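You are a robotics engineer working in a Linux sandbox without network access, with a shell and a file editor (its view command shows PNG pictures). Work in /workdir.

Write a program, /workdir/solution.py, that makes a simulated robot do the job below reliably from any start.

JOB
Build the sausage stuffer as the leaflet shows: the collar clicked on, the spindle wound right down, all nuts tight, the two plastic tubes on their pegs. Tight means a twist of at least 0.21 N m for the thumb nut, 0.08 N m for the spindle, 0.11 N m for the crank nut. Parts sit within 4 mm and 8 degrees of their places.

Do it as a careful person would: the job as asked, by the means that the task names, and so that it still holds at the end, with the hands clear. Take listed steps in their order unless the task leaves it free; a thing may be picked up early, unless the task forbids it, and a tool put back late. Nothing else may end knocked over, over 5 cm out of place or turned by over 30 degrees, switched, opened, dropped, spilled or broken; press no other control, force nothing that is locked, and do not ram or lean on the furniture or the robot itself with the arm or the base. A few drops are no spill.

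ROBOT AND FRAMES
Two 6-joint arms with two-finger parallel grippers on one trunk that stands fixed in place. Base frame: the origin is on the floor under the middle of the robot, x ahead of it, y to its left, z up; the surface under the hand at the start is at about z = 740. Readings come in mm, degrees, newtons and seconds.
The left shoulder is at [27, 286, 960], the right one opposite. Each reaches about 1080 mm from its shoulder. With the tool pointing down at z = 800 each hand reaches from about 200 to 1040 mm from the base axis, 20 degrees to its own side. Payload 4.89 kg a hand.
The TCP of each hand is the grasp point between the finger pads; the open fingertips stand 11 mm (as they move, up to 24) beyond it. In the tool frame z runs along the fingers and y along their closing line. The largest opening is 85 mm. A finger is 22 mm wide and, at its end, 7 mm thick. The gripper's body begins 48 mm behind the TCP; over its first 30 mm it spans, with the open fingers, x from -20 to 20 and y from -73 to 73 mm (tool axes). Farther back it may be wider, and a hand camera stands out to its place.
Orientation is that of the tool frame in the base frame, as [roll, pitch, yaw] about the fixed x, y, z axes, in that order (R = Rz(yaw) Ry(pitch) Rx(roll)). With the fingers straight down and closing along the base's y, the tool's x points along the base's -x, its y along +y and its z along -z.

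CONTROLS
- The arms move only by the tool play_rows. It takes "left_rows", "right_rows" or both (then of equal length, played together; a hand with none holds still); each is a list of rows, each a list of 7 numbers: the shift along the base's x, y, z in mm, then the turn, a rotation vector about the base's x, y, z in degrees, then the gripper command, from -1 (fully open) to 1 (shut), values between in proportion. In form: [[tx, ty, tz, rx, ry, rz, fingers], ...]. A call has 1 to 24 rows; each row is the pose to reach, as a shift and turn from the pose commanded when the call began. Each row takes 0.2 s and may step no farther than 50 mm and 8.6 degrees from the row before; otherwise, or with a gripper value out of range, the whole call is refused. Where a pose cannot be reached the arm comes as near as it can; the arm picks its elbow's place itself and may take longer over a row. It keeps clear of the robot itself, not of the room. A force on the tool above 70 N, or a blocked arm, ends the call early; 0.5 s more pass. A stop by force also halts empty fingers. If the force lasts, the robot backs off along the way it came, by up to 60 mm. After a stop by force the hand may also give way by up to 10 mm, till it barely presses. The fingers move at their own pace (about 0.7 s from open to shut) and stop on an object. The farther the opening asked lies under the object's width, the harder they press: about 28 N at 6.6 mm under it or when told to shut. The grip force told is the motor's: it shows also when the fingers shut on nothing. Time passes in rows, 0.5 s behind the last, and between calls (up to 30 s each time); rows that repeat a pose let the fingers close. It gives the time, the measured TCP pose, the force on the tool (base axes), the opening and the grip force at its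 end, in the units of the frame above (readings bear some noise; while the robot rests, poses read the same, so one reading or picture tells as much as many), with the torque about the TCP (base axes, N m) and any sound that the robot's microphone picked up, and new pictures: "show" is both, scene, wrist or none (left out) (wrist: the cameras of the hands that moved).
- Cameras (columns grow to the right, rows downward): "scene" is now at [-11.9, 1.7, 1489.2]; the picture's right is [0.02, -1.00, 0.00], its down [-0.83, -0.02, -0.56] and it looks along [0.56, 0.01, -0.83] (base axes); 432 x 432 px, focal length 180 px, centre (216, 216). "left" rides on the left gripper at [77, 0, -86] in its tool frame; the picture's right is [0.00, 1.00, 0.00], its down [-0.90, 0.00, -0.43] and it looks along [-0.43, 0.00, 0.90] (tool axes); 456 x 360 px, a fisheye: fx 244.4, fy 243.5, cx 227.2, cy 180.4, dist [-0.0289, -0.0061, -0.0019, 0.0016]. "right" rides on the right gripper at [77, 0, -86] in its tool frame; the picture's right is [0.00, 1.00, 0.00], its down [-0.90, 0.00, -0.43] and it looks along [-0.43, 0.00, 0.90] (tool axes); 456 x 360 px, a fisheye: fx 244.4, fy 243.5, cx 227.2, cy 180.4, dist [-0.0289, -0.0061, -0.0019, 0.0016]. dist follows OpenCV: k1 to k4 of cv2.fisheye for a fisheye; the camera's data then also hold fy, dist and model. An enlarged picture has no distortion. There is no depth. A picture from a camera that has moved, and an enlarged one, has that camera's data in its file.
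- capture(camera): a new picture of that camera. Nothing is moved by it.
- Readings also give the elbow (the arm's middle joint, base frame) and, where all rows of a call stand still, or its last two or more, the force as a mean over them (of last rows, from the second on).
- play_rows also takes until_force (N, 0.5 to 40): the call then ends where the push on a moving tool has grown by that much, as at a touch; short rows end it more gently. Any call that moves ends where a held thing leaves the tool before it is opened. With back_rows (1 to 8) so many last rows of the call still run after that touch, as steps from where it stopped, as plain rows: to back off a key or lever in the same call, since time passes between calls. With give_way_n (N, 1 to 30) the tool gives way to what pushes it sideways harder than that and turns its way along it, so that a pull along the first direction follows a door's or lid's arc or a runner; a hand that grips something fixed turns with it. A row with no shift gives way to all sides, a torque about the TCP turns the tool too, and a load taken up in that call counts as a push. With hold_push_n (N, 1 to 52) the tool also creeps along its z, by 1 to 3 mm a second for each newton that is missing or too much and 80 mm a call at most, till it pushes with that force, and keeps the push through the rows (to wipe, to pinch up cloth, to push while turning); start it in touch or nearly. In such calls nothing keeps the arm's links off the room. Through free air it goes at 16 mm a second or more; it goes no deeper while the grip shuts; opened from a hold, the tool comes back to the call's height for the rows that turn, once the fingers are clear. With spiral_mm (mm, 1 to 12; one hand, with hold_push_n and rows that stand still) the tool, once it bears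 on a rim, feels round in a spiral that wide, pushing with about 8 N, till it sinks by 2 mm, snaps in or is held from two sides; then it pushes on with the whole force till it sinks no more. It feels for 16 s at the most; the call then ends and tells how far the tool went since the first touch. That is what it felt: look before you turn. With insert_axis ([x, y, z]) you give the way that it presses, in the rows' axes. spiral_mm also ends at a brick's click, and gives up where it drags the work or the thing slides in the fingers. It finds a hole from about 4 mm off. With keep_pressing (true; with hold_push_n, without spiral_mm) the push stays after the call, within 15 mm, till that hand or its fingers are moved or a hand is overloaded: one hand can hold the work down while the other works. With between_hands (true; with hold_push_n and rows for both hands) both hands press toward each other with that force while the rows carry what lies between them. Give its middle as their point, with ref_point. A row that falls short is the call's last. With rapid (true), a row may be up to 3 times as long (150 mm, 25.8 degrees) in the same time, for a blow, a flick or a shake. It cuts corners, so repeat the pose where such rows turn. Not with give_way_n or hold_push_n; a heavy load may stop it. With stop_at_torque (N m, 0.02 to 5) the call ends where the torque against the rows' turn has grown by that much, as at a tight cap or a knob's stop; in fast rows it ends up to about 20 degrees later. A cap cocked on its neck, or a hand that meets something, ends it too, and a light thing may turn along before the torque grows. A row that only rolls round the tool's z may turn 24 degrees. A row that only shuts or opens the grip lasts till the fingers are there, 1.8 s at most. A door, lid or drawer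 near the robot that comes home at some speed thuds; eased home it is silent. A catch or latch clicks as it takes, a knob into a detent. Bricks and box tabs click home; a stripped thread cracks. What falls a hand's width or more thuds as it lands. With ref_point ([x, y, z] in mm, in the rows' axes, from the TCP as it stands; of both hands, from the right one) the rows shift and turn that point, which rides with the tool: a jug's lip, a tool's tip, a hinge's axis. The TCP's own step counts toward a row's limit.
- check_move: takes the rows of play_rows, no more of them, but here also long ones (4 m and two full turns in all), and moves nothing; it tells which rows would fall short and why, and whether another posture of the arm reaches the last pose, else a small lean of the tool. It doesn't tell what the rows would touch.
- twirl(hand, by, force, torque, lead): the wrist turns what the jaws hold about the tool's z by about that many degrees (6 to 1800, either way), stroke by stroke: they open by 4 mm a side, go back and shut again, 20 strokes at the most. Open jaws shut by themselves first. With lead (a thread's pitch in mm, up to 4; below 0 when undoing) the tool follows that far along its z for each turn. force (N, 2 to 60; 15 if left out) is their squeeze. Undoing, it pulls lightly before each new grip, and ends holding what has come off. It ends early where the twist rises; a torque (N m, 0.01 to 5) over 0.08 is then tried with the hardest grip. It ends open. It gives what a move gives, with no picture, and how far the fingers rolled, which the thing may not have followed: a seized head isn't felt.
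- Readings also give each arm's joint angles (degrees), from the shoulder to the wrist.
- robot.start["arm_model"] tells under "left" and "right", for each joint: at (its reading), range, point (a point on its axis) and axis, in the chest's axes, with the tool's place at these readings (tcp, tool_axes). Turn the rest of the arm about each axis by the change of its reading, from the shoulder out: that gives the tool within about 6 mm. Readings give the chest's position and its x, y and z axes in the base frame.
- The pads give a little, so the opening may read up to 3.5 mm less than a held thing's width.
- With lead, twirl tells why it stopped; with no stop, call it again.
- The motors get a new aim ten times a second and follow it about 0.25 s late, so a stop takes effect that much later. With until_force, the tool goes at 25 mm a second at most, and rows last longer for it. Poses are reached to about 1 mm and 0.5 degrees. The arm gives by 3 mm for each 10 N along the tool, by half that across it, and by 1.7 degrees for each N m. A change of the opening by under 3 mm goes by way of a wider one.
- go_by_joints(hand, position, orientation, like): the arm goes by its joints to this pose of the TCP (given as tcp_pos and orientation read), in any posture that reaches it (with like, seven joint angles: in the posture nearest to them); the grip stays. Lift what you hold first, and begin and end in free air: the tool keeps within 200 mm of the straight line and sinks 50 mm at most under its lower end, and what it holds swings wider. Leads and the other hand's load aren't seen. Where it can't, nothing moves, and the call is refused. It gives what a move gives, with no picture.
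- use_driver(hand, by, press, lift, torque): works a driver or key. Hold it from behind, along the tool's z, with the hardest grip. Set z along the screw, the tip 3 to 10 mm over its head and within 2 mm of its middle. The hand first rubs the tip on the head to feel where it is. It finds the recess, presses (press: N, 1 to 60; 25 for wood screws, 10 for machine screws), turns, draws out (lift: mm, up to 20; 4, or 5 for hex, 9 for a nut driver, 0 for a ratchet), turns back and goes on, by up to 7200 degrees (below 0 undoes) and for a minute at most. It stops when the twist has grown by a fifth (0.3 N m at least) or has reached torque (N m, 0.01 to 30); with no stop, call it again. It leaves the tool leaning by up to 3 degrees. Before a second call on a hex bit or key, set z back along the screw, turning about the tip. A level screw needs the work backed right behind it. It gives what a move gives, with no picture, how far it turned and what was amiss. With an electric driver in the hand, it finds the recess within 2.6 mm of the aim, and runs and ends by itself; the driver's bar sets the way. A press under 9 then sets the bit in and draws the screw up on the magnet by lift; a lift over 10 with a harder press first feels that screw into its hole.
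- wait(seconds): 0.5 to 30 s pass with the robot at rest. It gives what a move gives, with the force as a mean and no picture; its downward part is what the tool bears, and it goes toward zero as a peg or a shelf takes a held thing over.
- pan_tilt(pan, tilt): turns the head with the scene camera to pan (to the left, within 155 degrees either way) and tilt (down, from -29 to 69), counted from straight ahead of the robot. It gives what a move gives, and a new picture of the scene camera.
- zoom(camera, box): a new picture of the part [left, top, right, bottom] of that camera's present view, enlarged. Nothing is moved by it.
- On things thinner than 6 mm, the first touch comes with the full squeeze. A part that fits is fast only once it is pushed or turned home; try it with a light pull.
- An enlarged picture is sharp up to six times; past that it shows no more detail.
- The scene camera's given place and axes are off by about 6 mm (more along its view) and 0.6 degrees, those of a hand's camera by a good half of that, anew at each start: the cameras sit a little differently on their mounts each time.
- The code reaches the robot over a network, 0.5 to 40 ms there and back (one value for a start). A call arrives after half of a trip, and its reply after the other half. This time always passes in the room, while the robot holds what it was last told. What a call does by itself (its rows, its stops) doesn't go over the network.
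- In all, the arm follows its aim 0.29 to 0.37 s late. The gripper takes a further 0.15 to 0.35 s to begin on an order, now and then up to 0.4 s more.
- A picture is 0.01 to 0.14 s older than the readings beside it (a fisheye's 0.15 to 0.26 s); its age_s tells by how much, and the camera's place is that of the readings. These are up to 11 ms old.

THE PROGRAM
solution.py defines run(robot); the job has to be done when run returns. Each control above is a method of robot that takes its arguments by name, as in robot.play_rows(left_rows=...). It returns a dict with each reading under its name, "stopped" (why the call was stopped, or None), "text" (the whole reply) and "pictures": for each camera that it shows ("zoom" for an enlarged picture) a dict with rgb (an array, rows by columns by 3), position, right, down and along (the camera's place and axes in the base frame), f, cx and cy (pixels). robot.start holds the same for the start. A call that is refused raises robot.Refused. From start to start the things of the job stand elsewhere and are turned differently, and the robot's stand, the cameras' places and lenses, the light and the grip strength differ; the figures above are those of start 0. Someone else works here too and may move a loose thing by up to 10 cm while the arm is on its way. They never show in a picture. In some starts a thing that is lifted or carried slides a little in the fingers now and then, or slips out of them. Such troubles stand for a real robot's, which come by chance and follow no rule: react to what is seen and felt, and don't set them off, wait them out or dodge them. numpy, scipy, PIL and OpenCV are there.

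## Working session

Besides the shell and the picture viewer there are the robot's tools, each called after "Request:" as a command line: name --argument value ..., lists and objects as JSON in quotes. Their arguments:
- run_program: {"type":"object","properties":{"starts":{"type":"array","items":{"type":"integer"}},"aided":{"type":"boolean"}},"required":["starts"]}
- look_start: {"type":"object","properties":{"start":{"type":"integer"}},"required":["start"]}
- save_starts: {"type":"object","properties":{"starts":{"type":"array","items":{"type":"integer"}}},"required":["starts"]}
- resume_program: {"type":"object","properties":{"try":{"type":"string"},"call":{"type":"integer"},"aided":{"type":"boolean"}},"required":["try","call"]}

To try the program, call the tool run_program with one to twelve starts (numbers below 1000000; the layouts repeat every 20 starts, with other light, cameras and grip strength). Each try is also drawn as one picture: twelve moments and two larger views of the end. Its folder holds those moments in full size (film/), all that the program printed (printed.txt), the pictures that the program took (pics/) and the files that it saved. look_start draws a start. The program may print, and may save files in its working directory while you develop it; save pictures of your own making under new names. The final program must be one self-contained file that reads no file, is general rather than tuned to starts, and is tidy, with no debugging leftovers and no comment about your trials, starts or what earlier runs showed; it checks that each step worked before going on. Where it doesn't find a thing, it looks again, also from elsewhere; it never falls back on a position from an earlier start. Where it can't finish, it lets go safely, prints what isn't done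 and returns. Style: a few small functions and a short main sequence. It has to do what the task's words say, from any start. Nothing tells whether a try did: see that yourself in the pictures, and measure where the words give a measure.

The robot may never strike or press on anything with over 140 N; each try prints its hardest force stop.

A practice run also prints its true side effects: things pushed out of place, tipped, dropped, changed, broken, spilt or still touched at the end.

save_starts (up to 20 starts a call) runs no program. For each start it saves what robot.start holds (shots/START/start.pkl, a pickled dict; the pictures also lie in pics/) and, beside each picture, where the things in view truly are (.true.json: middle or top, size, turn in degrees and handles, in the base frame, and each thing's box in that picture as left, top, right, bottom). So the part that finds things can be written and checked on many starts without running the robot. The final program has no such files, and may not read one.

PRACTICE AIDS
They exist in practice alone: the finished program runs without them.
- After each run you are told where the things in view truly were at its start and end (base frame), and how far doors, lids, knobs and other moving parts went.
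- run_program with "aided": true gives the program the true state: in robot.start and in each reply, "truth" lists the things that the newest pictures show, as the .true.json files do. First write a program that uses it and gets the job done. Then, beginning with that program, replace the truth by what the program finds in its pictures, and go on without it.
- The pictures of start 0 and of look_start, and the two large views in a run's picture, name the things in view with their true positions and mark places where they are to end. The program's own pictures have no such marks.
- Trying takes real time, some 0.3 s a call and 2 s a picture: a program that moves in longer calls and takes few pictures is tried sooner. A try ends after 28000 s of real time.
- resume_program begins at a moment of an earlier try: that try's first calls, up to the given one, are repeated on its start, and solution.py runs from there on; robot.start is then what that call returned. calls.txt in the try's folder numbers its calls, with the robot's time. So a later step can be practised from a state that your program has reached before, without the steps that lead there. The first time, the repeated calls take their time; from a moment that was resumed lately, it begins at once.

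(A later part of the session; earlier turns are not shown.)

Request:
run_program --starts '[443,432,434,428,430,433,420,439,429,438]'

```text
start 443: the program ran to its end; ended at 1837 s after 719 calls; force stops 0; side effects: none; picture: runs/030_start443/film.png
truly, at the start (base frame, mm): stuffer base middle [680.0, -180.0, 825.0], turned -90.0 degrees; stuffer barrel middle [716.0, 19.0, 790.0], turned -95.0 degrees; steel tube middle [524.0, 4.0, 766.0], turned -95.0 degrees; locking fork middle [636.0, 15.0, 777.0], turned -95.0 degrees; piston middle [741.0, 167.0, 794.0], turned -95.0 degrees; piston seal middle [511.0, -161.0, 744.0], turned -107.0 degrees; seal plate middle [637.0, 175.0, 765.0], turned -95.0 degrees; stuffer bridge middle [685.0, -420.0, 765.0], turned -90.0 degrees; spacer middle [760.0, -350.0, 810.0], turned -90.0 degrees; washer middle [615.0, -350.0, 757.0], turned -90.0 degrees; white tube middle [792.0, -490.0, 790.0], turned -94.0 degrees; spacer middle [760.0, -405.0, 810.0], turned -90.0 degrees; washer middle [615.0, -405.0, 757.0], turned -90.0 degrees; black tube middle [702.0, -672.0, 782.0], turned 54.0 degrees; crank middle [538.0, -356.0, 771.0], turned -84.0 degrees; stem collar middle [583.0, 61.0, 755.0], turned 88.0 degrees
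truly, at the end (base frame, mm): stuffer base middle [680.0, -180.0, 825.0], turned -90.0 degrees; stuffer barrel middle [667.0, -180.0, 798.0], turned -89.0 degrees; steel tube middle [586.0, -181.0, 773.0], turned -90.0 degrees; locking fork middle [622.0, -179.0, 785.0], turned -90.0 degrees; piston middle [680.0, -180.0, 806.0], turned 16.0 degrees; piston seal middle [680.0, -180.0, 772.0], turned -137.0 degrees; seal plate middle [681.0, -180.0, 786.0], turned -133.0 degrees; stuffer bridge middle [680.0, -180.0, 890.0], turned 90.0 degrees; spacer middle [681.0, -106.0, 818.0], turned -112.0 degrees; washer middle [680.0, -106.0, 894.0], turned -88.0 degrees; white tube middle [613.0, -107.0, 798.0], turned -171.0 degrees; spacer middle [680.0, -253.0, 818.0], turned -87.0 degrees; washer middle [680.0, -253.0, 894.0], turned -83.0 degrees; black tube middle [613.0, -252.0, 798.0], turned 173.0 degrees; crank middle [673.0, -207.0, 951.0], turned -106.0 degrees; stem collar middle [680.0, -180.0, 802.0], turned 113.0 degrees
Trouble with the spacer: it does not go in.
t 1837 cpu 151 rss 261

start 432: the program ran to its end; ended at 1144 s after 376 calls; force stops 0; side effects: none; picture: runs/030_start432/film.png
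truly, at the start (base frame, mm): stuffer base middle [483.0, -76.0, 825.0], turned 84.0 degrees; stuffer barrel middle [621.0, 115.0, 790.0], turned -93.0 degrees; steel tube middle [430.0, 94.0, 766.0], turned -93.0 degrees; locking fork middle [542.0, 109.0, 777.0], turned -93.0 degrees; piston middle [641.0, 265.0, 794.0], turned -93.0 degrees; piston seal middle [372.0, 285.0, 755.0], turned -66.0 degrees; seal plate middle [527.0, 281.0, 765.0], turned -58.0 degrees; stuffer bridge middle [597.0, -294.0, 765.0], turned 93.0 degrees; spacer middle [660.0, -250.0, 810.0], turned -90.0 degrees; washer middle [515.0, -250.0, 757.0], turned -90.0 degrees; white tube middle [767.0, -387.0, 752.0], turned 98.0 degrees; spacer middle [660.0, -305.0, 810.0], turned -90.0 degrees; washer middle [515.0, -305.0, 757.0], turned -90.0 degrees; black tube middle [629.0, -465.0, 790.0], turned 10.0 degrees; crank middle [729.0, -515.0, 763.0], turned -55.0 degrees; stem collar middle [401.0, 196.0, 755.0], turned -82.0 degrees
truly, at the end (base frame, mm): stuffer base middle [482.0, -77.0, 825.0], turned 84.0 degrees; stuffer barrel middle [497.0, -78.0, 798.0], turned 83.0 degrees; steel tube middle [621.0, 104.0, 762.0], turned -88.0 degrees; locking fork middle [542.0, 109.0, 777.0], turned -93.0 degrees; piston middle [641.0, 265.0, 794.0], turned -93.0 degrees; piston seal middle [372.0, 285.0, 755.0], turned -66.0 degrees; seal plate middle [527.0, 281.0, 765.0], turned -58.0 degrees; stuffer bridge middle [597.0, -294.0, 765.0], turned 93.0 degrees; spacer middle [660.0, -250.0, 810.0], turned -90.0 degrees; washer middle [515.0, -250.0, 757.0], turned -90.0 degrees; white tube middle [767.0, -387.0, 752.0], turned 98.0 degrees; spacer middle [660.0, -305.0, 810.0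], turned -90.0 degrees; washer middle [515.0, -305.0, 757.0], turned -90.0 degrees; black tube middle [629.0, -465.0, 790.0], turned 10.0 degrees; crank middle [729.0, -515.0, 763.0], turned -55.0 degrees; stem collar middle [401.0, 196.0, 755.0], turned -82.0 degrees
Trouble with the steel tube: it does not go in.
Trouble with the steel tube: it does not go in.
Trouble with the steel tube: it does not go in.
Trouble with the steel tube: it does not go in.
Trouble with the steel tube: it does not go in.
Trouble with the steel tube: it does not go in.
Trouble with the steel tube: it does not go in.
Trouble with the steel tube: it does not go in.
Trouble with the steel tube: it does not go in.
Trouble with the steel tube: it does not go in.
Not done: steel tube, fork, piston, seal, seal plate, collar, spacer, spacer, bridge, washer, washer, thumb nut, thumb nut, spindle, crank, crank nut, white tube, black tube
t 1144 cpu 116 rss 233

start 434: the program ran to its end; ended at 1924 s after 799 calls; force stops 0; side effects: none; picture: runs/030_start434/film.png
truly, at the start (base frame, mm): stuffer base middle [566.0, -163.0, 825.0], turned -92.0 degrees; stuffer barrel middle [634.0, 20.0, 790.0], turned -90.0 degrees; steel tube middle [444.0, -10.0, 766.0], turned -90.0 degrees; locking fork middle [555.0, 10.0, 777.0], turned -90.0 degrees; piston middle [647.0, 170.0, 794.0], turned -90.0 degrees; piston seal middle [373.0, 228.0, 753.0], turned -50.0 degrees; seal plate middle [502.0, 200.0, 765.0], turned -10.0 degrees; stuffer bridge middle [564.0, -378.0, 765.0], turned 120.0 degrees; spacer middle [660.0, -350.0, 810.0], turned -90.0 degrees; washer middle [515.0, -350.0, 757.0], turned -90.0 degrees; white tube middle [670.0, -527.0, 790.0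], turned -104.0 degrees; spacer middle [660.0, -405.0, 810.0], turned -90.0 degrees; washer middle [515.0, -405.0, 757.0], turned -90.0 degrees; black tube middle [703.0, -613.0, 782.0], turned 76.0 degrees; crank middle [517.0, -592.0, 759.0], turned 10.0 degrees; stem collar middle [523.0, 58.0, 755.0], turned 28.0 degrees
truly, at the end (base frame, mm): stuffer base middle [566.0, -163.0, 825.0], turned -92.0 degrees; stuffer barrel middle [553.0, -162.0, 798.0], turned -91.0 degrees; steel tube middle [473.0, -161.0, 773.0], turned -92.0 degrees; locking fork middle [509.0, -160.0, 785.0], turned -92.0 degrees; piston middle [566.0, -161.0, 806.0], turned 163.0 degrees; piston seal middle [566.0, -162.0, 772.0], turned -87.0 degrees; seal plate middle [567.0, -161.0, 786.0], turned -55.0 degrees; stuffer bridge middle [566.0, -163.0, 890.0], turned -92.0 degrees; spacer middle [568.0, -89.0, 818.0], turned -70.0 degrees; washer middle [568.0, -88.0, 894.0], turned -96.0 degrees; white tube middle [501.0, -88.0, 798.0], turned -137.0 degrees; spacer middle [564.0, -237.0, 818.0], turned 48.0 degrees; washer middle [564.0, -236.0, 894.0], turned -92.0 degrees; black tube middle [496.0, -233.0, 798.0], turned 159.0 degrees; crank middle [552.0, -187.0, 951.0], turned -120.0 degrees; stem collar middle [566.0, -161.0, 802.0], turned 10.0 degrees
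Trouble with the bridge: it has slipped out of the fingers.
t 1924 cpu 181 rss 307

start 428: the program ran to its end; ended at 1945 s after 792 calls; force stops 0; side effects: none; picture: runs/030_start428/film.png
truly, at the start (base frame, mm): stuffer base middle [530.0, 20.0, 825.0], turned -90.0 degrees; stuffer barrel middle [340.0, 12.0, 782.0], turned -44.0 degrees; steel tube middle [391.0, 206.0, 766.0], turned -91.0 degrees; locking fork middle [503.0, 224.0, 777.0], turned -91.0 degrees; piston middle [597.0, 383.0, 794.0], turned -91.0 degrees; piston seal middle [355.0, 367.0, 756.0], turned -170.0 degrees; seal plate middle [493.0, 385.0, 765.0], turned -91.0 degrees; stuffer bridge middle [539.0, -187.0, 765.0], turned -103.0 degrees; spacer middle [610.0, -150.0, 810.0], turned -90.0 degrees; washer middle [465.0, -150.0, 757.0], turned -90.0 degrees; white tube middle [610.0, -290.0, 790.0], turned -90.0 degrees; spacer middle [610.0, -205.0, 810.0], turned -90.0 degrees; washer middle [465.0, -205.0, 757.0], turned -90.0 degrees; black tube middle [654.0, -476.0, 782.0], turned -2.0 degrees; crank middle [305.0, -371.0, 768.0], turned 68.0 degrees; stem collar middle [474.0, 286.0, 755.0], turned 76.0 degrees
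truly, at the end (base frame, mm): stuffer base middle [530.0, 20.0, 825.0], turned -90.0 degrees; stuffer barrel middle [517.0, 19.0, 798.0], turned -89.0 degrees; steel tube middle [436.0, 18.0, 773.0], turned -89.0 degrees; locking fork middle [472.0, 19.0, 785.0], turned -90.0 degrees; piston middle [532.0, 19.0, 806.0], turned -179.0 degrees; piston seal middle [531.0, 19.0, 772.0], turned 162.0 degrees; seal plate middle [531.0, 19.0, 786.0], turned 142.0 degrees; stuffer bridge middle [530.0, 20.0, 890.0], turned -90.0 degrees; spacer middle [530.0, 95.0, 818.0], turned -166.0 degrees; washer middle [530.0, 94.0, 894.0], turned -66.0 degrees; white tube middle [463.0, 93.0, 798.0], turned -90.0 degrees; spacer middle [530.0, -54.0, 818.0], turned -113.0 degrees; washer middle [530.0, -54.0, 894.0], turned -89.0 degrees; black tube middle [463.0, -52.0, 798.0], turned 72.0 degrees; crank middle [517.0, -4.0, 951.0], turned -118.0 degrees; stem collar middle [532.0, 19.0, 802.0], turned 22.0 degrees
Trouble with the steel tube: it has slipped out of the fingers.
t 1945 cpu 173 rss 276

start 430: the program ran to its end; ended at 1780 s after 724 calls; force stops 0; side effects: none; picture: runs/030_start430/film.png
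truly, at the start (base frame, mm): stuffer base middle [554.0, -96.0, 825.0], turned -92.0 degrees; stuffer barrel middle [634.0, 120.0, 790.0], turned -90.0 degrees; steel tube middle [444.0, 90.0, 766.0], turned -90.0 degrees; locking fork middle [555.0, 110.0, 777.0], turned -90.0 degrees; piston middle [647.0, 270.0, 794.0], turned -90.0 degrees; piston seal middle [391.0, 355.0, 749.0], turned -154.0 degrees; seal plate middle [543.0, 270.0, 765.0], turned -90.0 degrees; stuffer bridge middle [585.0, -320.0, 765.0], turned -90.0 degrees; spacer middle [660.0, -250.0, 810.0], turned -90.0 degrees; washer middle [515.0, -250.0, 757.0], turned -90.0 degrees; white tube middle [672.0, -359.0, 790.0], turned -139.0 degrees; spacer middle [660.0, -305.0, 810.0], turned -90.0 degrees; washer middle [515.0, -305.0, 757.0], turned -90.0 degrees; black tube middle [673.0, -556.0, 751.0], turned -4.0 degrees; crank middle [478.0, -477.0, 771.0], turned 170.0 degrees; stem collar middle [346.0, 147.0, 747.0], turned -173.0 degrees
truly, at the end (base frame, mm): stuffer base middle [554.0, -96.0, 825.0], turned -92.0 degrees; stuffer barrel middle [542.0, -96.0, 798.0], turned -91.0 degrees; steel tube middle [460.0, -93.0, 773.0], turned -91.0 degrees; locking fork middle [497.0, -93.0, 785.0], turned -92.0 degrees; piston middle [556.0, -97.0, 806.0], turned -151.0 degrees; piston seal middle [556.0, -96.0, 772.0], turned 47.0 degrees; seal plate middle [556.0, -98.0, 786.0], turned 179.0 degrees; stuffer bridge middle [554.0, -96.0, 890.0], turned 88.0 degrees; spacer middle [556.0, -22.0, 818.0], turned -85.0 degrees; washer middle [556.0, -22.0, 894.0], turned -105.0 degrees; white tube middle [489.0, -20.0, 798.0], turned -168.0 degrees; spacer middle [552.0, -170.0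, 818.0], turned -159.0 degrees; washer middle [552.0, -170.0, 894.0], turned -82.0 degrees; black tube middle [483.0, -167.0, 798.0], turned -130.0 degrees; crank middle [556.0, -124.0, 951.0], turned -87.0 degrees; stem collar middle [556.0, -97.0, 802.0], turned 128.0 degrees
t 1780 cpu 172 rss 267

start 433: the program ran to its end; ended at 1952 s after 787 calls; force stops 0; side effects: none; picture: runs/030_start433/film.png
truly, at the start (base frame, mm): stuffer base middle [500.0, -34.0, 825.0], turned -90.0 degrees; stuffer barrel middle [561.0, 154.0, 790.0], turned -94.0 degrees; steel tube middle [370.0, 136.0, 766.0], turned -94.0 degrees; locking fork middle [481.0, 149.0, 777.0], turned -94.0 degrees; piston middle [583.0, 303.0, 794.0], turned -94.0 degrees; piston seal middle [332.0, 343.0, 755.0], turned 33.0 degrees; seal plate middle [466.0, 403.0, 754.0], turned 38.0 degrees; stuffer bridge middle [535.0, -270.0, 765.0], turned -90.0 degrees; spacer middle [610.0, -200.0, 810.0], turned -90.0 degrees; washer middle [465.0, -200.0, 757.0], turned -90.0 degrees; white tube middle [601.0, -314.0, 790.0], turned -171.0 degrees; spacer middle [610.0, -255.0, 810.0], turned -90.0 degrees; washer middle [465.0, -255.0, 757.0], turned -90.0 degrees; black tube middle [511.0, -511.0, 751.0], turned -172.0 degrees; crank middle [673.0, -415.0, 763.0], turned 68.0 degrees; stem collar middle [421.0, 199.0, 755.0], turned -45.0 degrees
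truly, at the end (base frame, mm): stuffer base middle [500.0, -34.0, 825.0], turned -90.0 degrees; stuffer barrel middle [486.0, -34.0, 798.0], turned -90.0 degrees; steel tube middle [406.0, -34.0, 773.0], turned -93.0 degrees; locking fork middle [441.0, -33.0, 785.0], turned -90.0 degrees; piston middle [501.0, -35.0, 806.0], turned -147.0 degrees; piston seal middle [500.0, -35.0, 772.0], turned -93.0 degrees; seal plate middle [501.0, -35.0, 786.0], turned -99.0 degrees; stuffer bridge middle [499.0, -34.0, 890.0], turned -90.0 degrees; spacer middle [500.0, 40.0, 818.0], turned -25.0 degrees; washer middle [499.0, 40.0, 894.0], turned -85.0 degrees; white tube middle [432.0, 39.0, 798.0], turned 142.0 degrees; spacer middle [499.0, -108.0, 818.0], turned -44.0 degrees; washer middle [499.0, -108.0, 894.0], turned -114.0 degrees; black tube middle [431.0, -106.0, 798.0], turned -143.0 degrees; crank middle [504.0, -61.0, 951.0], turned -82.0 degrees; stem collar middle [501.0, -35.0, 802.0], turned -173.0 degrees
t 1952 cpu 172 rss 266

start 420: the program ran to its end; ended at 2074 s after 893 calls; force stops 0; side effects: none; picture: runs/030_start420/film.png
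truly, at the start (base frame, mm): stuffer base middle [439.0, -39.0, 825.0], turned -96.0 degrees; stuffer barrel middle [532.0, 164.0, 790.0], turned -88.0 degrees; steel tube middle [343.0, 129.0, 766.0], turned -88.0 degrees; locking fork middle [453.0, 152.0, 777.0], turned -88.0 degrees; piston middle [541.0, 314.0, 794.0], turned -88.0 degrees; piston seal middle [302.0, 346.0, 757.0], turned -139.0 degrees; seal plate middle [425.0, 296.0, 765.0], turned -78.0 degrees; stuffer bridge middle [530.0, -369.0, 757.0], turned -95.0 degrees; spacer middle [560.0, -200.0, 810.0], turned -90.0 degrees; washer middle [415.0, -200.0, 757.0], turned -90.0 degrees; white tube middle [661.0, -332.0, 752.0], turned -100.0 degrees; spacer middle [560.0, -255.0, 810.0], turned -90.0 degrees; washer middle [415.0, -255.0, 757.0], turned -90.0 degrees; black tube middle [676.0, -355.0, 782.0], turned 170.0 degrees; crank middle [443.0, -352.0, 775.0], turned -117.0 degrees; stem collar middle [294.0, 246.0, 755.0], turned -55.0 degrees
truly, at the end (base frame, mm): stuffer base middle [439.0, -39.0, 825.0], turned -96.0 degrees; stuffer barrel middle [427.0, -38.0, 798.0], turned -96.0 degrees; steel tube middle [346.0, -30.0, 773.0], turned -96.0 degrees; locking fork middle [382.0, -34.0, 785.0], turned -96.0 degrees; piston middle [439.0, -40.0, 806.0], turned 176.0 degrees; piston seal middle [440.0, -40.0, 772.0], turned -139.0 degrees; seal plate middle [439.0, -41.0, 786.0], turned -127.0 degrees; stuffer bridge middle [439.0, -39.0, 890.0], turned 84.0 degrees; spacer middle [447.0, 34.0, 818.0], turned -73.0 degrees; washer middle [447.0, 34.0, 894.0], turned -90.0 degrees; white tube middle [379.0, 40.0, 798.0], turned -45.0 degrees; spacer middle [431.0, -113.0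, 818.0], turned -73.0 degrees; washer middle [431.0, -113.0, 894.0], turned -80.0 degrees; black tube middle [363.0, -105.0, 798.0], turned -69.0 degrees; crank middle [448.0, -66.0, 951.0], turned -73.0 degrees; stem collar middle [439.0, -40.0, 802.0], turned -33.0 degrees
Trouble with the white tube: the fingers met something on the way to it.
Trouble with the white tube: it is nowhere to be seen.
t 2074 cpu 199 rss 346

start 439: the program ran to its end; ended at 1829 s after 752 calls; force stops 0; side effects: none; picture: runs/030_start439/film.png
truly, at the start (base frame, mm): stuffer base middle [463.0, -79.0, 825.0], turned -90.0 degrees; stuffer barrel middle [534.0, 120.0, 790.0], turned -90.0 degrees; steel tube middle [344.0, 90.0, 766.0], turned -90.0 degrees; locking fork middle [455.0, 110.0, 777.0], turned -90.0 degrees; piston middle [547.0, 270.0, 794.0], turned -90.0 degrees; piston seal middle [294.0, -8.0, 744.0], turned -65.0 degrees; seal plate middle [302.0, 189.0, 757.0], turned -77.0 degrees; stuffer bridge middle [528.0, -549.0, 749.0], turned -22.0 degrees; spacer middle [560.0, -250.0, 810.0], turned -90.0 degrees; washer middle [415.0, -250.0, 757.0], turned -90.0 degrees; white tube middle [560.0, -390.0, 790.0], turned -90.0 degrees; spacer middle [560.0, -305.0, 810.0], turned -90.0 degrees; washer middle [415.0, -305.0, 757.0], turned -90.0 degrees; black tube middle [560.0, -460.0, 790.0], turned -90.0 degrees; crank middle [621.0, -352.0, 763.0], turned -107.0 degrees; stem collar middle [463.0, 202.0, 755.0], turned 22.0 degrees
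truly, at the end (base frame, mm): stuffer base middle [463.0, -79.0, 825.0], turned -90.0 degrees; stuffer barrel middle [450.0, -80.0, 798.0], turned -90.0 degrees; steel tube middle [370.0, -81.0, 773.0], turned -89.0 degrees; locking fork middle [406.0, -80.0, 785.0], turned -90.0 degrees; piston middle [463.0, -79.0, 806.0], turned -164.0 degrees; piston seal middle [463.0, -80.0, 772.0], turned -97.0 degrees; seal plate middle [463.0, -80.0, 786.0], turned -160.0 degrees; stuffer bridge middle [463.0, -79.0, 890.0], turned 90.0 degrees; spacer middle [463.0, -6.0, 818.0], turned -67.0 degrees; washer middle [463.0, -5.0, 894.0], turned -92.0 degrees; white tube middle [396.0, -6.0, 798.0], turned -15.0 degrees; spacer middle [462.0, -154.0, 818.0], turned -90.0 degrees; washer middle [462.0, -154.0, 894.0], turned -112.0 degrees; black tube middle [394.0, -151.0, 798.0], turned -18.0 degrees; crank middle [447.0, -102.0, 951.0], turned -127.0 degrees; stem collar middle [463.0, -79.0, 802.0], turned 12.0 degrees
Trouble with the steel tube: it has been moved.
t 1829 cpu 179 rss 289

start 429: the program ran to its end; ended at 1843 s after 795 calls; force stops 0; side effects: none; picture: runs/030_start429/film.png
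truly, at the start (base frame, mm): stuffer base middle [560.0, -17.0, 825.0], turned -94.0 degrees; stuffer barrel middle [626.0, 179.0, 790.0], turned -88.0 degrees; steel tube middle [438.0, 141.0, 766.0], turned -88.0 degrees; locking fork middle [548.0, 166.0, 777.0], turned -88.0 degrees; piston middle [633.0, 329.0, 794.0], turned -88.0 degrees; piston seal middle [404.0, 415.0, 749.0], turned 128.0 degrees; seal plate middle [522.0, 341.0, 764.0], turned 8.0 degrees; stuffer bridge middle [584.0, -232.0, 765.0], turned 95.0 degrees; spacer middle [660.0, -200.0, 810.0], turned -90.0 degrees; washer middle [515.0, -200.0, 757.0], turned -90.0 degrees; white tube middle [628.0, -412.0, 790.0], turned -164.0 degrees; spacer middle [660.0, -255.0, 810.0], turned -90.0 degrees; washer middle [515.0, -255.0, 757.0], turned -90.0 degrees; black tube middle [725.0, -495.0, 751.0], turned 39.0 degrees; crank middle [759.0, -341.0, 763.0], turned 109.0 degrees; stem collar middle [391.0, 238.0, 755.0], turned -75.0 degrees
truly, at the end (base frame, mm): stuffer base middle [560.0, -17.0, 825.0], turned -94.0 degrees; stuffer barrel middle [547.0, -16.0, 798.0], turned -95.0 degrees; steel tube middle [466.0, -10.0, 773.0], turned -95.0 degrees; locking fork middle [503.0, -13.0, 785.0], turned -94.0 degrees; piston middle [559.0, -16.0, 806.0], turned -118.0 degrees; piston seal middle [559.0, -17.0, 772.0], turned -4.0 degrees; seal plate middle [559.0, -17.0, 786.0], turned 5.0 degrees; stuffer bridge middle [560.0, -17.0, 890.0], turned 86.0 degrees; spacer middle [565.0, 57.0, 818.0], turned -160.0 degrees; washer middle [566.0, 57.0, 894.0], turned -87.0 degrees; white tube middle [498.0, 61.0, 798.0], turned 179.0 degrees; spacer middle [555.0, -91.0, 818.0],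 turned -131.0 degrees; washer middle [555.0, -92.0, 894.0], turned -84.0 degrees; black tube middle [487.0, -84.0, 798.0], turned -66.0 degrees; crank middle [538.0, -33.0, 951.0], turned -146.0 degrees; stem collar middle [559.0, -16.0, 802.0], turned -66.0 degrees
Trouble with the piston: it has been moved.
t 1843 cpu 190 rss 305

start 438: the program ran to its end; ended at 2134 s after 923 calls; force stops 0; side effects: stuffer knob on the floor; picture: runs/030_start438/film.png
truly, at the start (base frame, mm): stuffer base middle [670.0, -138.0, 825.0], turned -89.0 degrees; stuffer barrel middle [718.0, 66.0, 790.0], turned -91.0 degrees; steel tube middle [528.0, 40.0, 766.0], turned -91.0 degrees; locking fork middle [639.0, 58.0, 777.0], turned -91.0 degrees; piston middle [734.0, 216.0, 794.0], turned -91.0 degrees; piston seal middle [491.0, 243.0, 756.0], turned 16.0 degrees; seal plate middle [628.0, 295.0, 755.0], turned -12.0 degrees; stuffer bridge middle [676.0, -370.0, 765.0], turned -89.0 degrees; spacer middle [749.0, -298.0, 810.0], turned -89.0 degrees; washer middle [604.0, -301.0, 757.0], turned -89.0 degrees; white tube middle [752.0, -403.0, 790.0], turned -164.0 degrees; spacer middle [750.0, -353.0, 810.0], turned -89.0 degrees; washer middle [605.0, -356.0, 757.0], turned -89.0 degrees; black tube middle [762.0, -609.0, 751.0], turned 22.0 degrees; crank middle [600.0, -399.0, 760.0], turned -20.0 degrees; stem collar middle [510.0, 145.0, 755.0], turned 62.0 degrees
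truly, at the end (base frame, mm): stuffer base middle [670.0, -138.0, 825.0], turned -89.0 degrees; stuffer barrel middle [656.0, -138.0, 798.0], turned -89.0 degrees; steel tube middle [575.0, -139.0, 773.0], turned -89.0 degrees; locking fork middle [612.0, -139.0, 785.0], turned -89.0 degrees; piston middle [668.0, -137.0, 806.0], turned -99.0 degrees; piston seal middle [668.0, -138.0, 772.0], turned -7.0 degrees; seal plate middle [668.0, -137.0, 786.0], turned -148.0 degrees; stuffer bridge middle [670.0, -138.0, 890.0], turned 91.0 degrees; spacer middle [670.0, -64.0, 818.0], turned -157.0 degrees; washer middle [669.0, -65.0, 894.0], turned -88.0 degrees; white tube middle [752.0, -403.0, 790.0], turned -164.0 degrees; spacer middle [671.0, -211.0, 818.0], turned -158.0 degrees; washer middle [671.0, -212.0, 894.0], turned -92.0 degrees; black tube middle [762.0, -609.0, 751.0], turned 22.0 degrees; crank middle [687.0, -163.0, 949.0], turned -58.0 degrees; stem collar middle [668.0, -137.0, 802.0], turned 36.0 degrees
Trouble with the crank nut: the fingers missed it.
Trouble with the crank nut: it is nowhere to be seen.
Trouble with the crank nut: there is no room to grip it.
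Trouble with the crank nut: there is no room to grip it.
Trouble with the crank nut: there is no room to grip it.
Trouble with the crank nut: there is no room to grip it.
Trouble with the crank nut: there is no room to grip it.
Trouble with the crank nut: there is no room to grip it.
Trouble with the crank nut: there is no room to grip it.
Trouble with the crank nut: there is no room to grip it.
Trouble with the crank nut: there is no room to grip it.
Trouble with the crank nut: there is no room to grip it.
Trouble with the crank nut: there is no room to grip it.
Not done: crank nut, white tube, black tube
t 2134 cpu 384 rss 346
```

```bash
cd /workdir && wc -l src/*.py && ls runs | tail -15
```

```text
  231 src/a_geometry.py
   64 src/b_parts.py
  147 src/c_vision.py
  177 src/d_finding.py
  272 src/e_robot.py
  158 src/f_things.py
  210 src/g_bench.py
  176 src/h_choosing.py
  363 src/i_work.py
 1798 total
028_start413
028_start414
028_start419
028_start423
029_start403
030_start420
030_start428
030_start429
030_start430
030_start432
030_start433
030_start434
030_start438
030_start439
030_start443
```

```bash
cd /workdir && cat src/i_work.py
```

```text
# ---------------------------------------------------------------- taking and putting

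ATTEMPTS = 14
HELD = np.array([2, 0.5, 0.8, 0.7, 3, 2])
IN_BARREL = (PISTON, SEAL, PLATE, COLLAR)


class Crowded(Trouble):
    """Other things leave no room for the fingers."""


def entered(part, pose, places):
    """The place, if any, on whose way in the part already is."""
    for place in sorted(places, key=lambda place: angle(place.pose[:3, 0], pose[:3, 0])):
        aside, tilt = place.misfit(pose)
        if place.final and aside < 6 and tilt < 15 and -5 < place.height(pose) < place.entry - 2:
            return place
    return None


def near_seat(bench, part, pose):
    """Guesses at the pose of a part that was last seen at or above its place; none if it was seen elsewhere."""
    seat = min(seats(bench, part), key=lambda place: angle(place.pose[:3, 0], pose[:3, 0]))
    if seat.misfit(pose)[0] < 30 and -5 < seat.height(pose) < (np.inf if part.pose is None else seat.entry):
        return [seat.above(height) for height in np.unique([0, 4, 8, seat.drop])]
    return []


def examine(bench, part, guesses, needed):
    """Looks from near by at where the part is thought to be. Returns the views, and whether they show it."""
    part.pose, middle = guesses[0], apply(guesses[0], part.model.middle)
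    sunk = part.model in IN_BARREL and near_seat(bench, part, part.pose)
    hand = bench.use(bench.side_of(middle, part.side))
    hand.asked = max(hand.asked, 40)
    views = bench.look_around(hand, middle, part.model.radius + 18, *((18, (-60, 60)) if sunk else (32,)))
    return views, bool(views) and bench.measure(hand, part, views, guesses, needed)


def locate(bench, part):
    """Measures the part, and searches for it if it is not where it was. Returns the views that show it."""
    known = [] if part.pose is None else [part.pose]
    part.last_seen = [*known, part.last_seen][0]
    likely = near_seat(bench, part, part.last_seen) + known
    inside = near_seat(bench, part, seats(bench, part)[0].pose)
    doubted, part.doubted = part.doubted, False
    for guesses in filter(None, itertools.chain([likely], bench.search(part, part.last_seen), [inside])):
        same_spot = norm((guesses[0] - part.last_seen)[:3, 3]) < 25
        views, seen = examine(bench, part, guesses, CLEAR if doubted and same_spot else SEEN)
        bench.unsure = [] if seen else [*bench.unsure, (part.model, guesses[0])]
        if seen:
            return views
    part.pose = None
    raise Trouble("it is nowhere to be seen")


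def in_view(thing, view, others):
    return len(visible_contour(thing.model, thing.pose, view, others)[0]) > 30


def approach(bench, part, places):
    """Brings a hand to just short of the best grip on the part. Returns the hand, the grip and the tool's goal."""
    side, whole, part.pose = bench.side_of(part.pose[:3, 3], part.side), bench.terrain(), squared(part)
    for hand in map(bench.use, (side, -side)):
        for (tool, grip), _ in approaches(hand, bench.terrain(part), part, places):
            skin = apply(tool, gripper(round(grip.opening)).skin)
            back = next((back for back in range(35, 200, 10) if whole.room(skin - back * tool[:3, 2], 5) > 8), 35)
            hand.asked = grip.opening
            if route := hand.route(tool @ shift(z=-back), whole, tool, shift(z=40) @ tool):
                grip.cost += 2
                hand.follow(route)
                part.pose = tool @ inv(grip.pose)
                return hand, grip, back
    raise Crowded("there is no room to grip it")


def take(bench, part, views, places):
    """Grips the part so that it can be brought to one of the places. Returns the hand that holds it."""
    hand, grip, back = approach(bench, part, places)
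    view = hand.view(apply(part.pose, part.model.middle), part.model.radius + 15)
    others, part.doubted = bench.shapes(part), True
    if in_view(part, view, others) and fit(part.model, part.pose, [view], others, HELD / 10, (1,))[1] < SEEN:
        raise Trouble("it has been moved")
    part.pose, _ = fit(part.model, part.pose, [*views, view], others, reaches=(1.5, 0.8, 0.4))
    goal = part.pose @ grip.pose
    before = goal @ shift(z=-back)
    way = [*between(hand.pose, before), *between(before, goal, 5), *between(goal, goal @ shift(z=grip.grope), 1)]
    if not hand.play(way, until_force=TOUCH) and norm(step_to(hand.pose, goal)[:3]) > 3.5:
        raise Trouble("the fingers met something on the way to it")
    hand.fingers(grip.holding)
    if abs(hand.opening - grip.width) > min(4.5, 0.6 * grip.width):
        raise Trouble("the fingers missed it")
    offset = step_to(hand.pose, goal)[:3] @ hand.pose[:3, :3]
    part.in_hand, part.pose = shift(offset[0], 0, offset[2]) @ inv(grip.pose), None
    part.tries, part.doubted, grip.cost = 0, False, grip.cost - 2
    hand.load, hand.grip, hand.held, hand.snapped = part, grip, hand.opening, False
    return hand


def held_pose(hand):
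    return hand.pose @ hand.load.in_hand


def check_load(bench, hand):
    """Measures how the part sits in the fingers, where it may have slid down or swung."""
    def fitted(slide, lean):
        pivot = shift(z=fingertip(hand.opening) - 5)
        guess = hand.pose @ shift(*slide * down) @ pivot @ turn("y", lean) @ inv(pivot) @ part.in_hand
        pose, support = fit(part.model, guess, [view], bench.shapes(), HELD, (2, 1, 0.6, 0.3), hand.pose[:3, :3])
        return support - 0.04 * bool(slide) - 0.04 * bool(lean) - abs(lean) / 500, pose

    part, down = hand.load, -hand.pose[2, :3] * (1, 0, 1)
    view = hand.view(apply(held_pose(hand), part.model.middle), part.model.radius + 20)
    view.screens.pop()
    fits = [fitted(slide, 0) for slide in range(0, 30, 4)]
    if max(support for support, _ in fits) < 0.52:
        fits += [fitted(slide, lean) for slide in range(0, 30, 5) for lean in range(-56, 57, 8) if lean]
    support, pose = max(fits, key=lambda found: found[0])
    if support > SEEN:
        swing, part.in_hand = norm(step_to(held_pose(hand), pose)[3:]), inv(hand.pose) @ pose
        if swing > 7:
            part.tries += bool(part.pitch)
            raise Trouble("it has swung in the fingers")


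def check_host(bench, hand):
    """Measures where the thing stands that is to guide the part in the hand."""
    host = hand.load.host
    view = hand.view(apply(host.pose, host.model.middle), host.model.radius + 10)
    if not in_view(host, view, bench.shapes(host)):
        return
    pose, support = fit(host.model, host.pose, [view], bench.shapes(host), ON_TABLE * (1, 1, 1, 1, 1, 0.01))
    if support < 0.6 * SEEN or norm((pose - host.pose)[:3, 3]) > 4:
        bench.follow_base(hand)
        raise Trouble("the base has been moved")
    if host.model is PISTON:
        host.pose = pose


def draw_out(bench, hand):
    """Slides a part that lies under the steel tube out from under it, by the shortest way."""
    frame = bench.base.pose @ bench.part(STEEL_TUBE).seat
    up, aside, along = apply(inv(frame) @ held_pose(hand), hand.load.model.skin).T
    below, in_line = (up < -8) & (along > 25) & (along < 92), np.abs(aside) < 16
    if bench.part(STEEL_TUBE).placed and (below & in_line).any():
        way = min([(0, 92 - along[below & in_line].min()), (16 - aside[below].min(), 0), (-16 - aside[below].max(), 0)],
                  key=norm)
        hand.slide(frame[:3, 1:3] @ way + 2 * UP, 3, until_force=TOUCH)


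def hover(bench, hand, places):
    """Lifts the part and brings it to just short of the best of the places, which it returns."""
    part, terrain = hand.load, bench.terrain()
    if terrain.room(hand.skin(hand.pose), 5) < 15:
        draw_out(bench, hand)
        hand.follow(between(hand.pose, shift(z=30) @ hand.pose, 10))
    for (tool, place), _ in destinations(hand, terrain, hand.grip, part.in_hand, with_slack(part, places)):
        if route := hand.route(shift(z=26) @ place.above(place.entry + 12) @ inv(part.in_hand), terrain, tool):
            break
    else:
        raise Trouble("there is no room to put it down")
    hand.follow(route)
    if place.final:
        check_host(bench, hand)
        place.pose = min((seat.pose for seat in seats(bench, part)), key=lambda pose: norm(step_to(pose, place.pose)))
    check_load(bench, hand)
    hand.settle(place.above(place.entry + 5) @ inv(part.in_hand), part.in_hand[:3, 3], place.out)
    return place


def feed(hand, place):
    """Feeds the part in, slowly at both ends of the way, and feels for the way where it bears on a rim."""
    def left(mark):
        return place.height(held_pose(hand)) - mark

    end = place.drop if place.final and place.drop else -2.5
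    for mark, pace in ((place.entry - 4, 1.5), (place.drop + 5, 5), (end, 1.5)):
        for near_enough in (3.5, 5.5, 7.5, None):
            if near_enough is None or place.misfit(held_pose(hand))[0] > 7:
                hand.slide(-left(place.entry + 10) * place.out, 10)
                raise Trouble("it does not go in")
            if left(max(mark, end)) < 1 or hand.slide(-left(max(mark, end)) * place.out, pace, until_force=TOUCH):
                break
            if left(place.drop) < near_enough or not place.final:
                return
            hand.press(-place.out, 9, 2, spiral_mm=4)


def let_go(hand, place):
    part = hand.load
    part.pose, hand.load = place.pose, None
    hand.fingers(hand.grip.parting)


def withdraw(hand, way=35):
    hand.slide(-way * hand.pose[:3, 2], 12)


def click(hand):
    """Pushes the collar home. Tells whether it has snapped on or, unheard, lifts the piston at a light pull."""
    hand.slide(-12 * UP, 1.2, until_force=TOUCH)
    if hand.snapped:
        return True
    hand.slide(7 * UP, 3)
    hand.fingers(hand.asked)
    weight = -hand.force[2]
    hand.slide(-12 * UP, 1.2, until_force=2 * TOUCH)
    return hand.snapped or weight > 1.3


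def screw(hand, place):
    """Starts the thread and winds the part down until it is tight."""
    part = hand.load
    hand.roll(-165, hold_push_n=3)
    hand.roll(160, hold_push_n=3, stop_at_torque=0.05)
    height = place.height(held_pose(hand))
    let_go(hand, place)
    for _ in range(8):
        upright = turn("z", heading(hand.pose[:, 0]) + 180) @ DOWN
        hand.settle(shift(*apply(place.above(height), hand.grip.pose[:3, 3])) @ upright)
        rolled, tight = hand.twirl(by=360 if part.pitch > 4 else 900, force=15, lead=min(part.pitch, 4),
                                   torque=part.torque)
        height = max(height - part.pitch * rolled / 360, 0)
        if tight:
            return True
    return False


def put(bench, hand, places):
    """Brings the part in the hand to one of the places and makes it fast there."""
    part = hand.load
    part.tries += 1
    place = entered(part, held_pose(hand), places) or hover(bench, hand, places)
    feed(hand, place)
    if place.final and not place.drop:
        hand.press(-place.out, 10)
    if place.final and part.pitch:
        part.fast = screw(hand, place)
    else:
        part.fast = place.final and (part.model is not COLLAR or click(hand))
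        let_go(hand, place)
    withdraw(hand)


def is_seated(bench, part):
    seat = seats(bench, part)[0]
    aside, tilt = seat.misfit(part.pose)
    return aside < 4 and tilt < 8 + part.sag and -3 < seat.height(part.pose) < 4 + part.sag / 4


def bed_down(bench, seal):
    """Waggles the piston under a seal that is in the barrel until it lies flat. Tells whether it does."""
    piston = bench.part(PISTON)
    guesses = near_seat(bench, seal, seal.last_seen if seal.pose is None else seal.pose)
    for lift in (15, 45, 45, 0) if guesses else ():
        views, seen = examine(bench, seal, guesses, CLEAR)
        if seen and is_seated(bench, seal):
            return True
        if lift:
            hand = take(bench, piston, views, seats(bench, piston))
            hand.follow([shift(3 * np.cos(a), 3 * np.sin(a), 4 + lift * np.sin(a / 12)) @ hand.pose
                         for a in np.linspace(0, 12 * np.pi, 48)] + [shift(z=4) @ hand.pose])
            put(bench, hand, seats(bench, piston))
    return False


def recover(bench):
    """Frees the empty hands after a step has gone wrong."""
    for hand in bench.hands.values():
        if not hand.load:
            with contextlib.suppress(Trouble):
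                hand.fingers(min(hand.opening + 7, 85))
                if bench.terrain().room(hand.skin(hand.pose), 8) < 20:
                    withdraw(hand)


def set_aside(bench, part):
    views, places = locate(bench, part), sidings(bench, part)
    put(bench, take(bench, part, views, places), places)


def make_room(bench, part):
    """Sets aside the nearest loose neighbour that can be gripped."""
    for other in neighbours(bench, part):
        with contextlib.suppress(Crowded):
            return set_aside(bench, other)
    raise Trouble("there is no room to grip it")


def advance(bench, part):
    """Takes the part one move nearer to its place, unless it is seen to sit there already."""
    if not bench.holder():
        wanted = part
        for lost in (other for other in bench.parts if other.pose is None and other is not part):
            locate(bench, lost)
        try:
            for wanted in in_the_way(bench, part):
                set_aside(bench, wanted)
            wanted, part.placed = part, part.model is SEAL and bed_down(bench, part)
            if not part.placed:
                views = locate(bench, part)
                part.placed = is_seated(bench, part) and part.fast
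            if part.placed:
                return
            take(bench, part, views, seats(bench, part) + sidings(bench, part))
        except Crowded:
            make_room(bench, wanted)
            return
    load = bench.holder().load
    its_turn = load.placed or (load is part and part.tries < 2)
    put(bench, bench.holder(), (seats(bench, load) if its_turn else []) + sidings(bench, load))


def install(bench, part):
    """Takes a part to its place, by way of a better spot if need be. Tells whether it sits there."""
    part.placed = False
    for _ in range(ATTEMPTS):
        try:
            advance(bench, part)
        except (Trouble, bench.robot.Refused) as trouble:
            print(f"Trouble with the {part.name}: {trouble}.")
            recover(bench)
        if part.placed:
            return True
    return False


def prepare(bench):
    for hand in bench.hands.values():
        bench.park(hand)
    bench.overlook()
    for side in SIDES:
        bench.calibrate(bench.use(side))
        bench.survey(bench.use(side))
    bench.fence(bench.boards[-1].pose, 575, 430)
    bench.unsure = []


def finish(bench):
    """Puts down what is still held and takes the hands clear."""
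    for _ in range(3):
        try:
            if hand := bench.holder():
                put(bench, hand, sidings(bench, hand.load))
            for hand in bench.hands.values():
                bench.park(hand)
            return
        except (Trouble, bench.robot.Refused):
            recover(bench)


def run(robot):
    bench = Bench(robot)
    try:
        prepare(bench)
        if all(install(bench, part) for part in bench.parts):
            install(bench, bench.part(FORK))    # nothing holds the fork down, so it is looked at again
    except Exception as error:
        print(f"Had to stop: {error!r}.")
    finish(bench)
    if missing := [part.name for part in bench.parts if not part.placed]:
        print("Not done:", ", ".join(missing))
```

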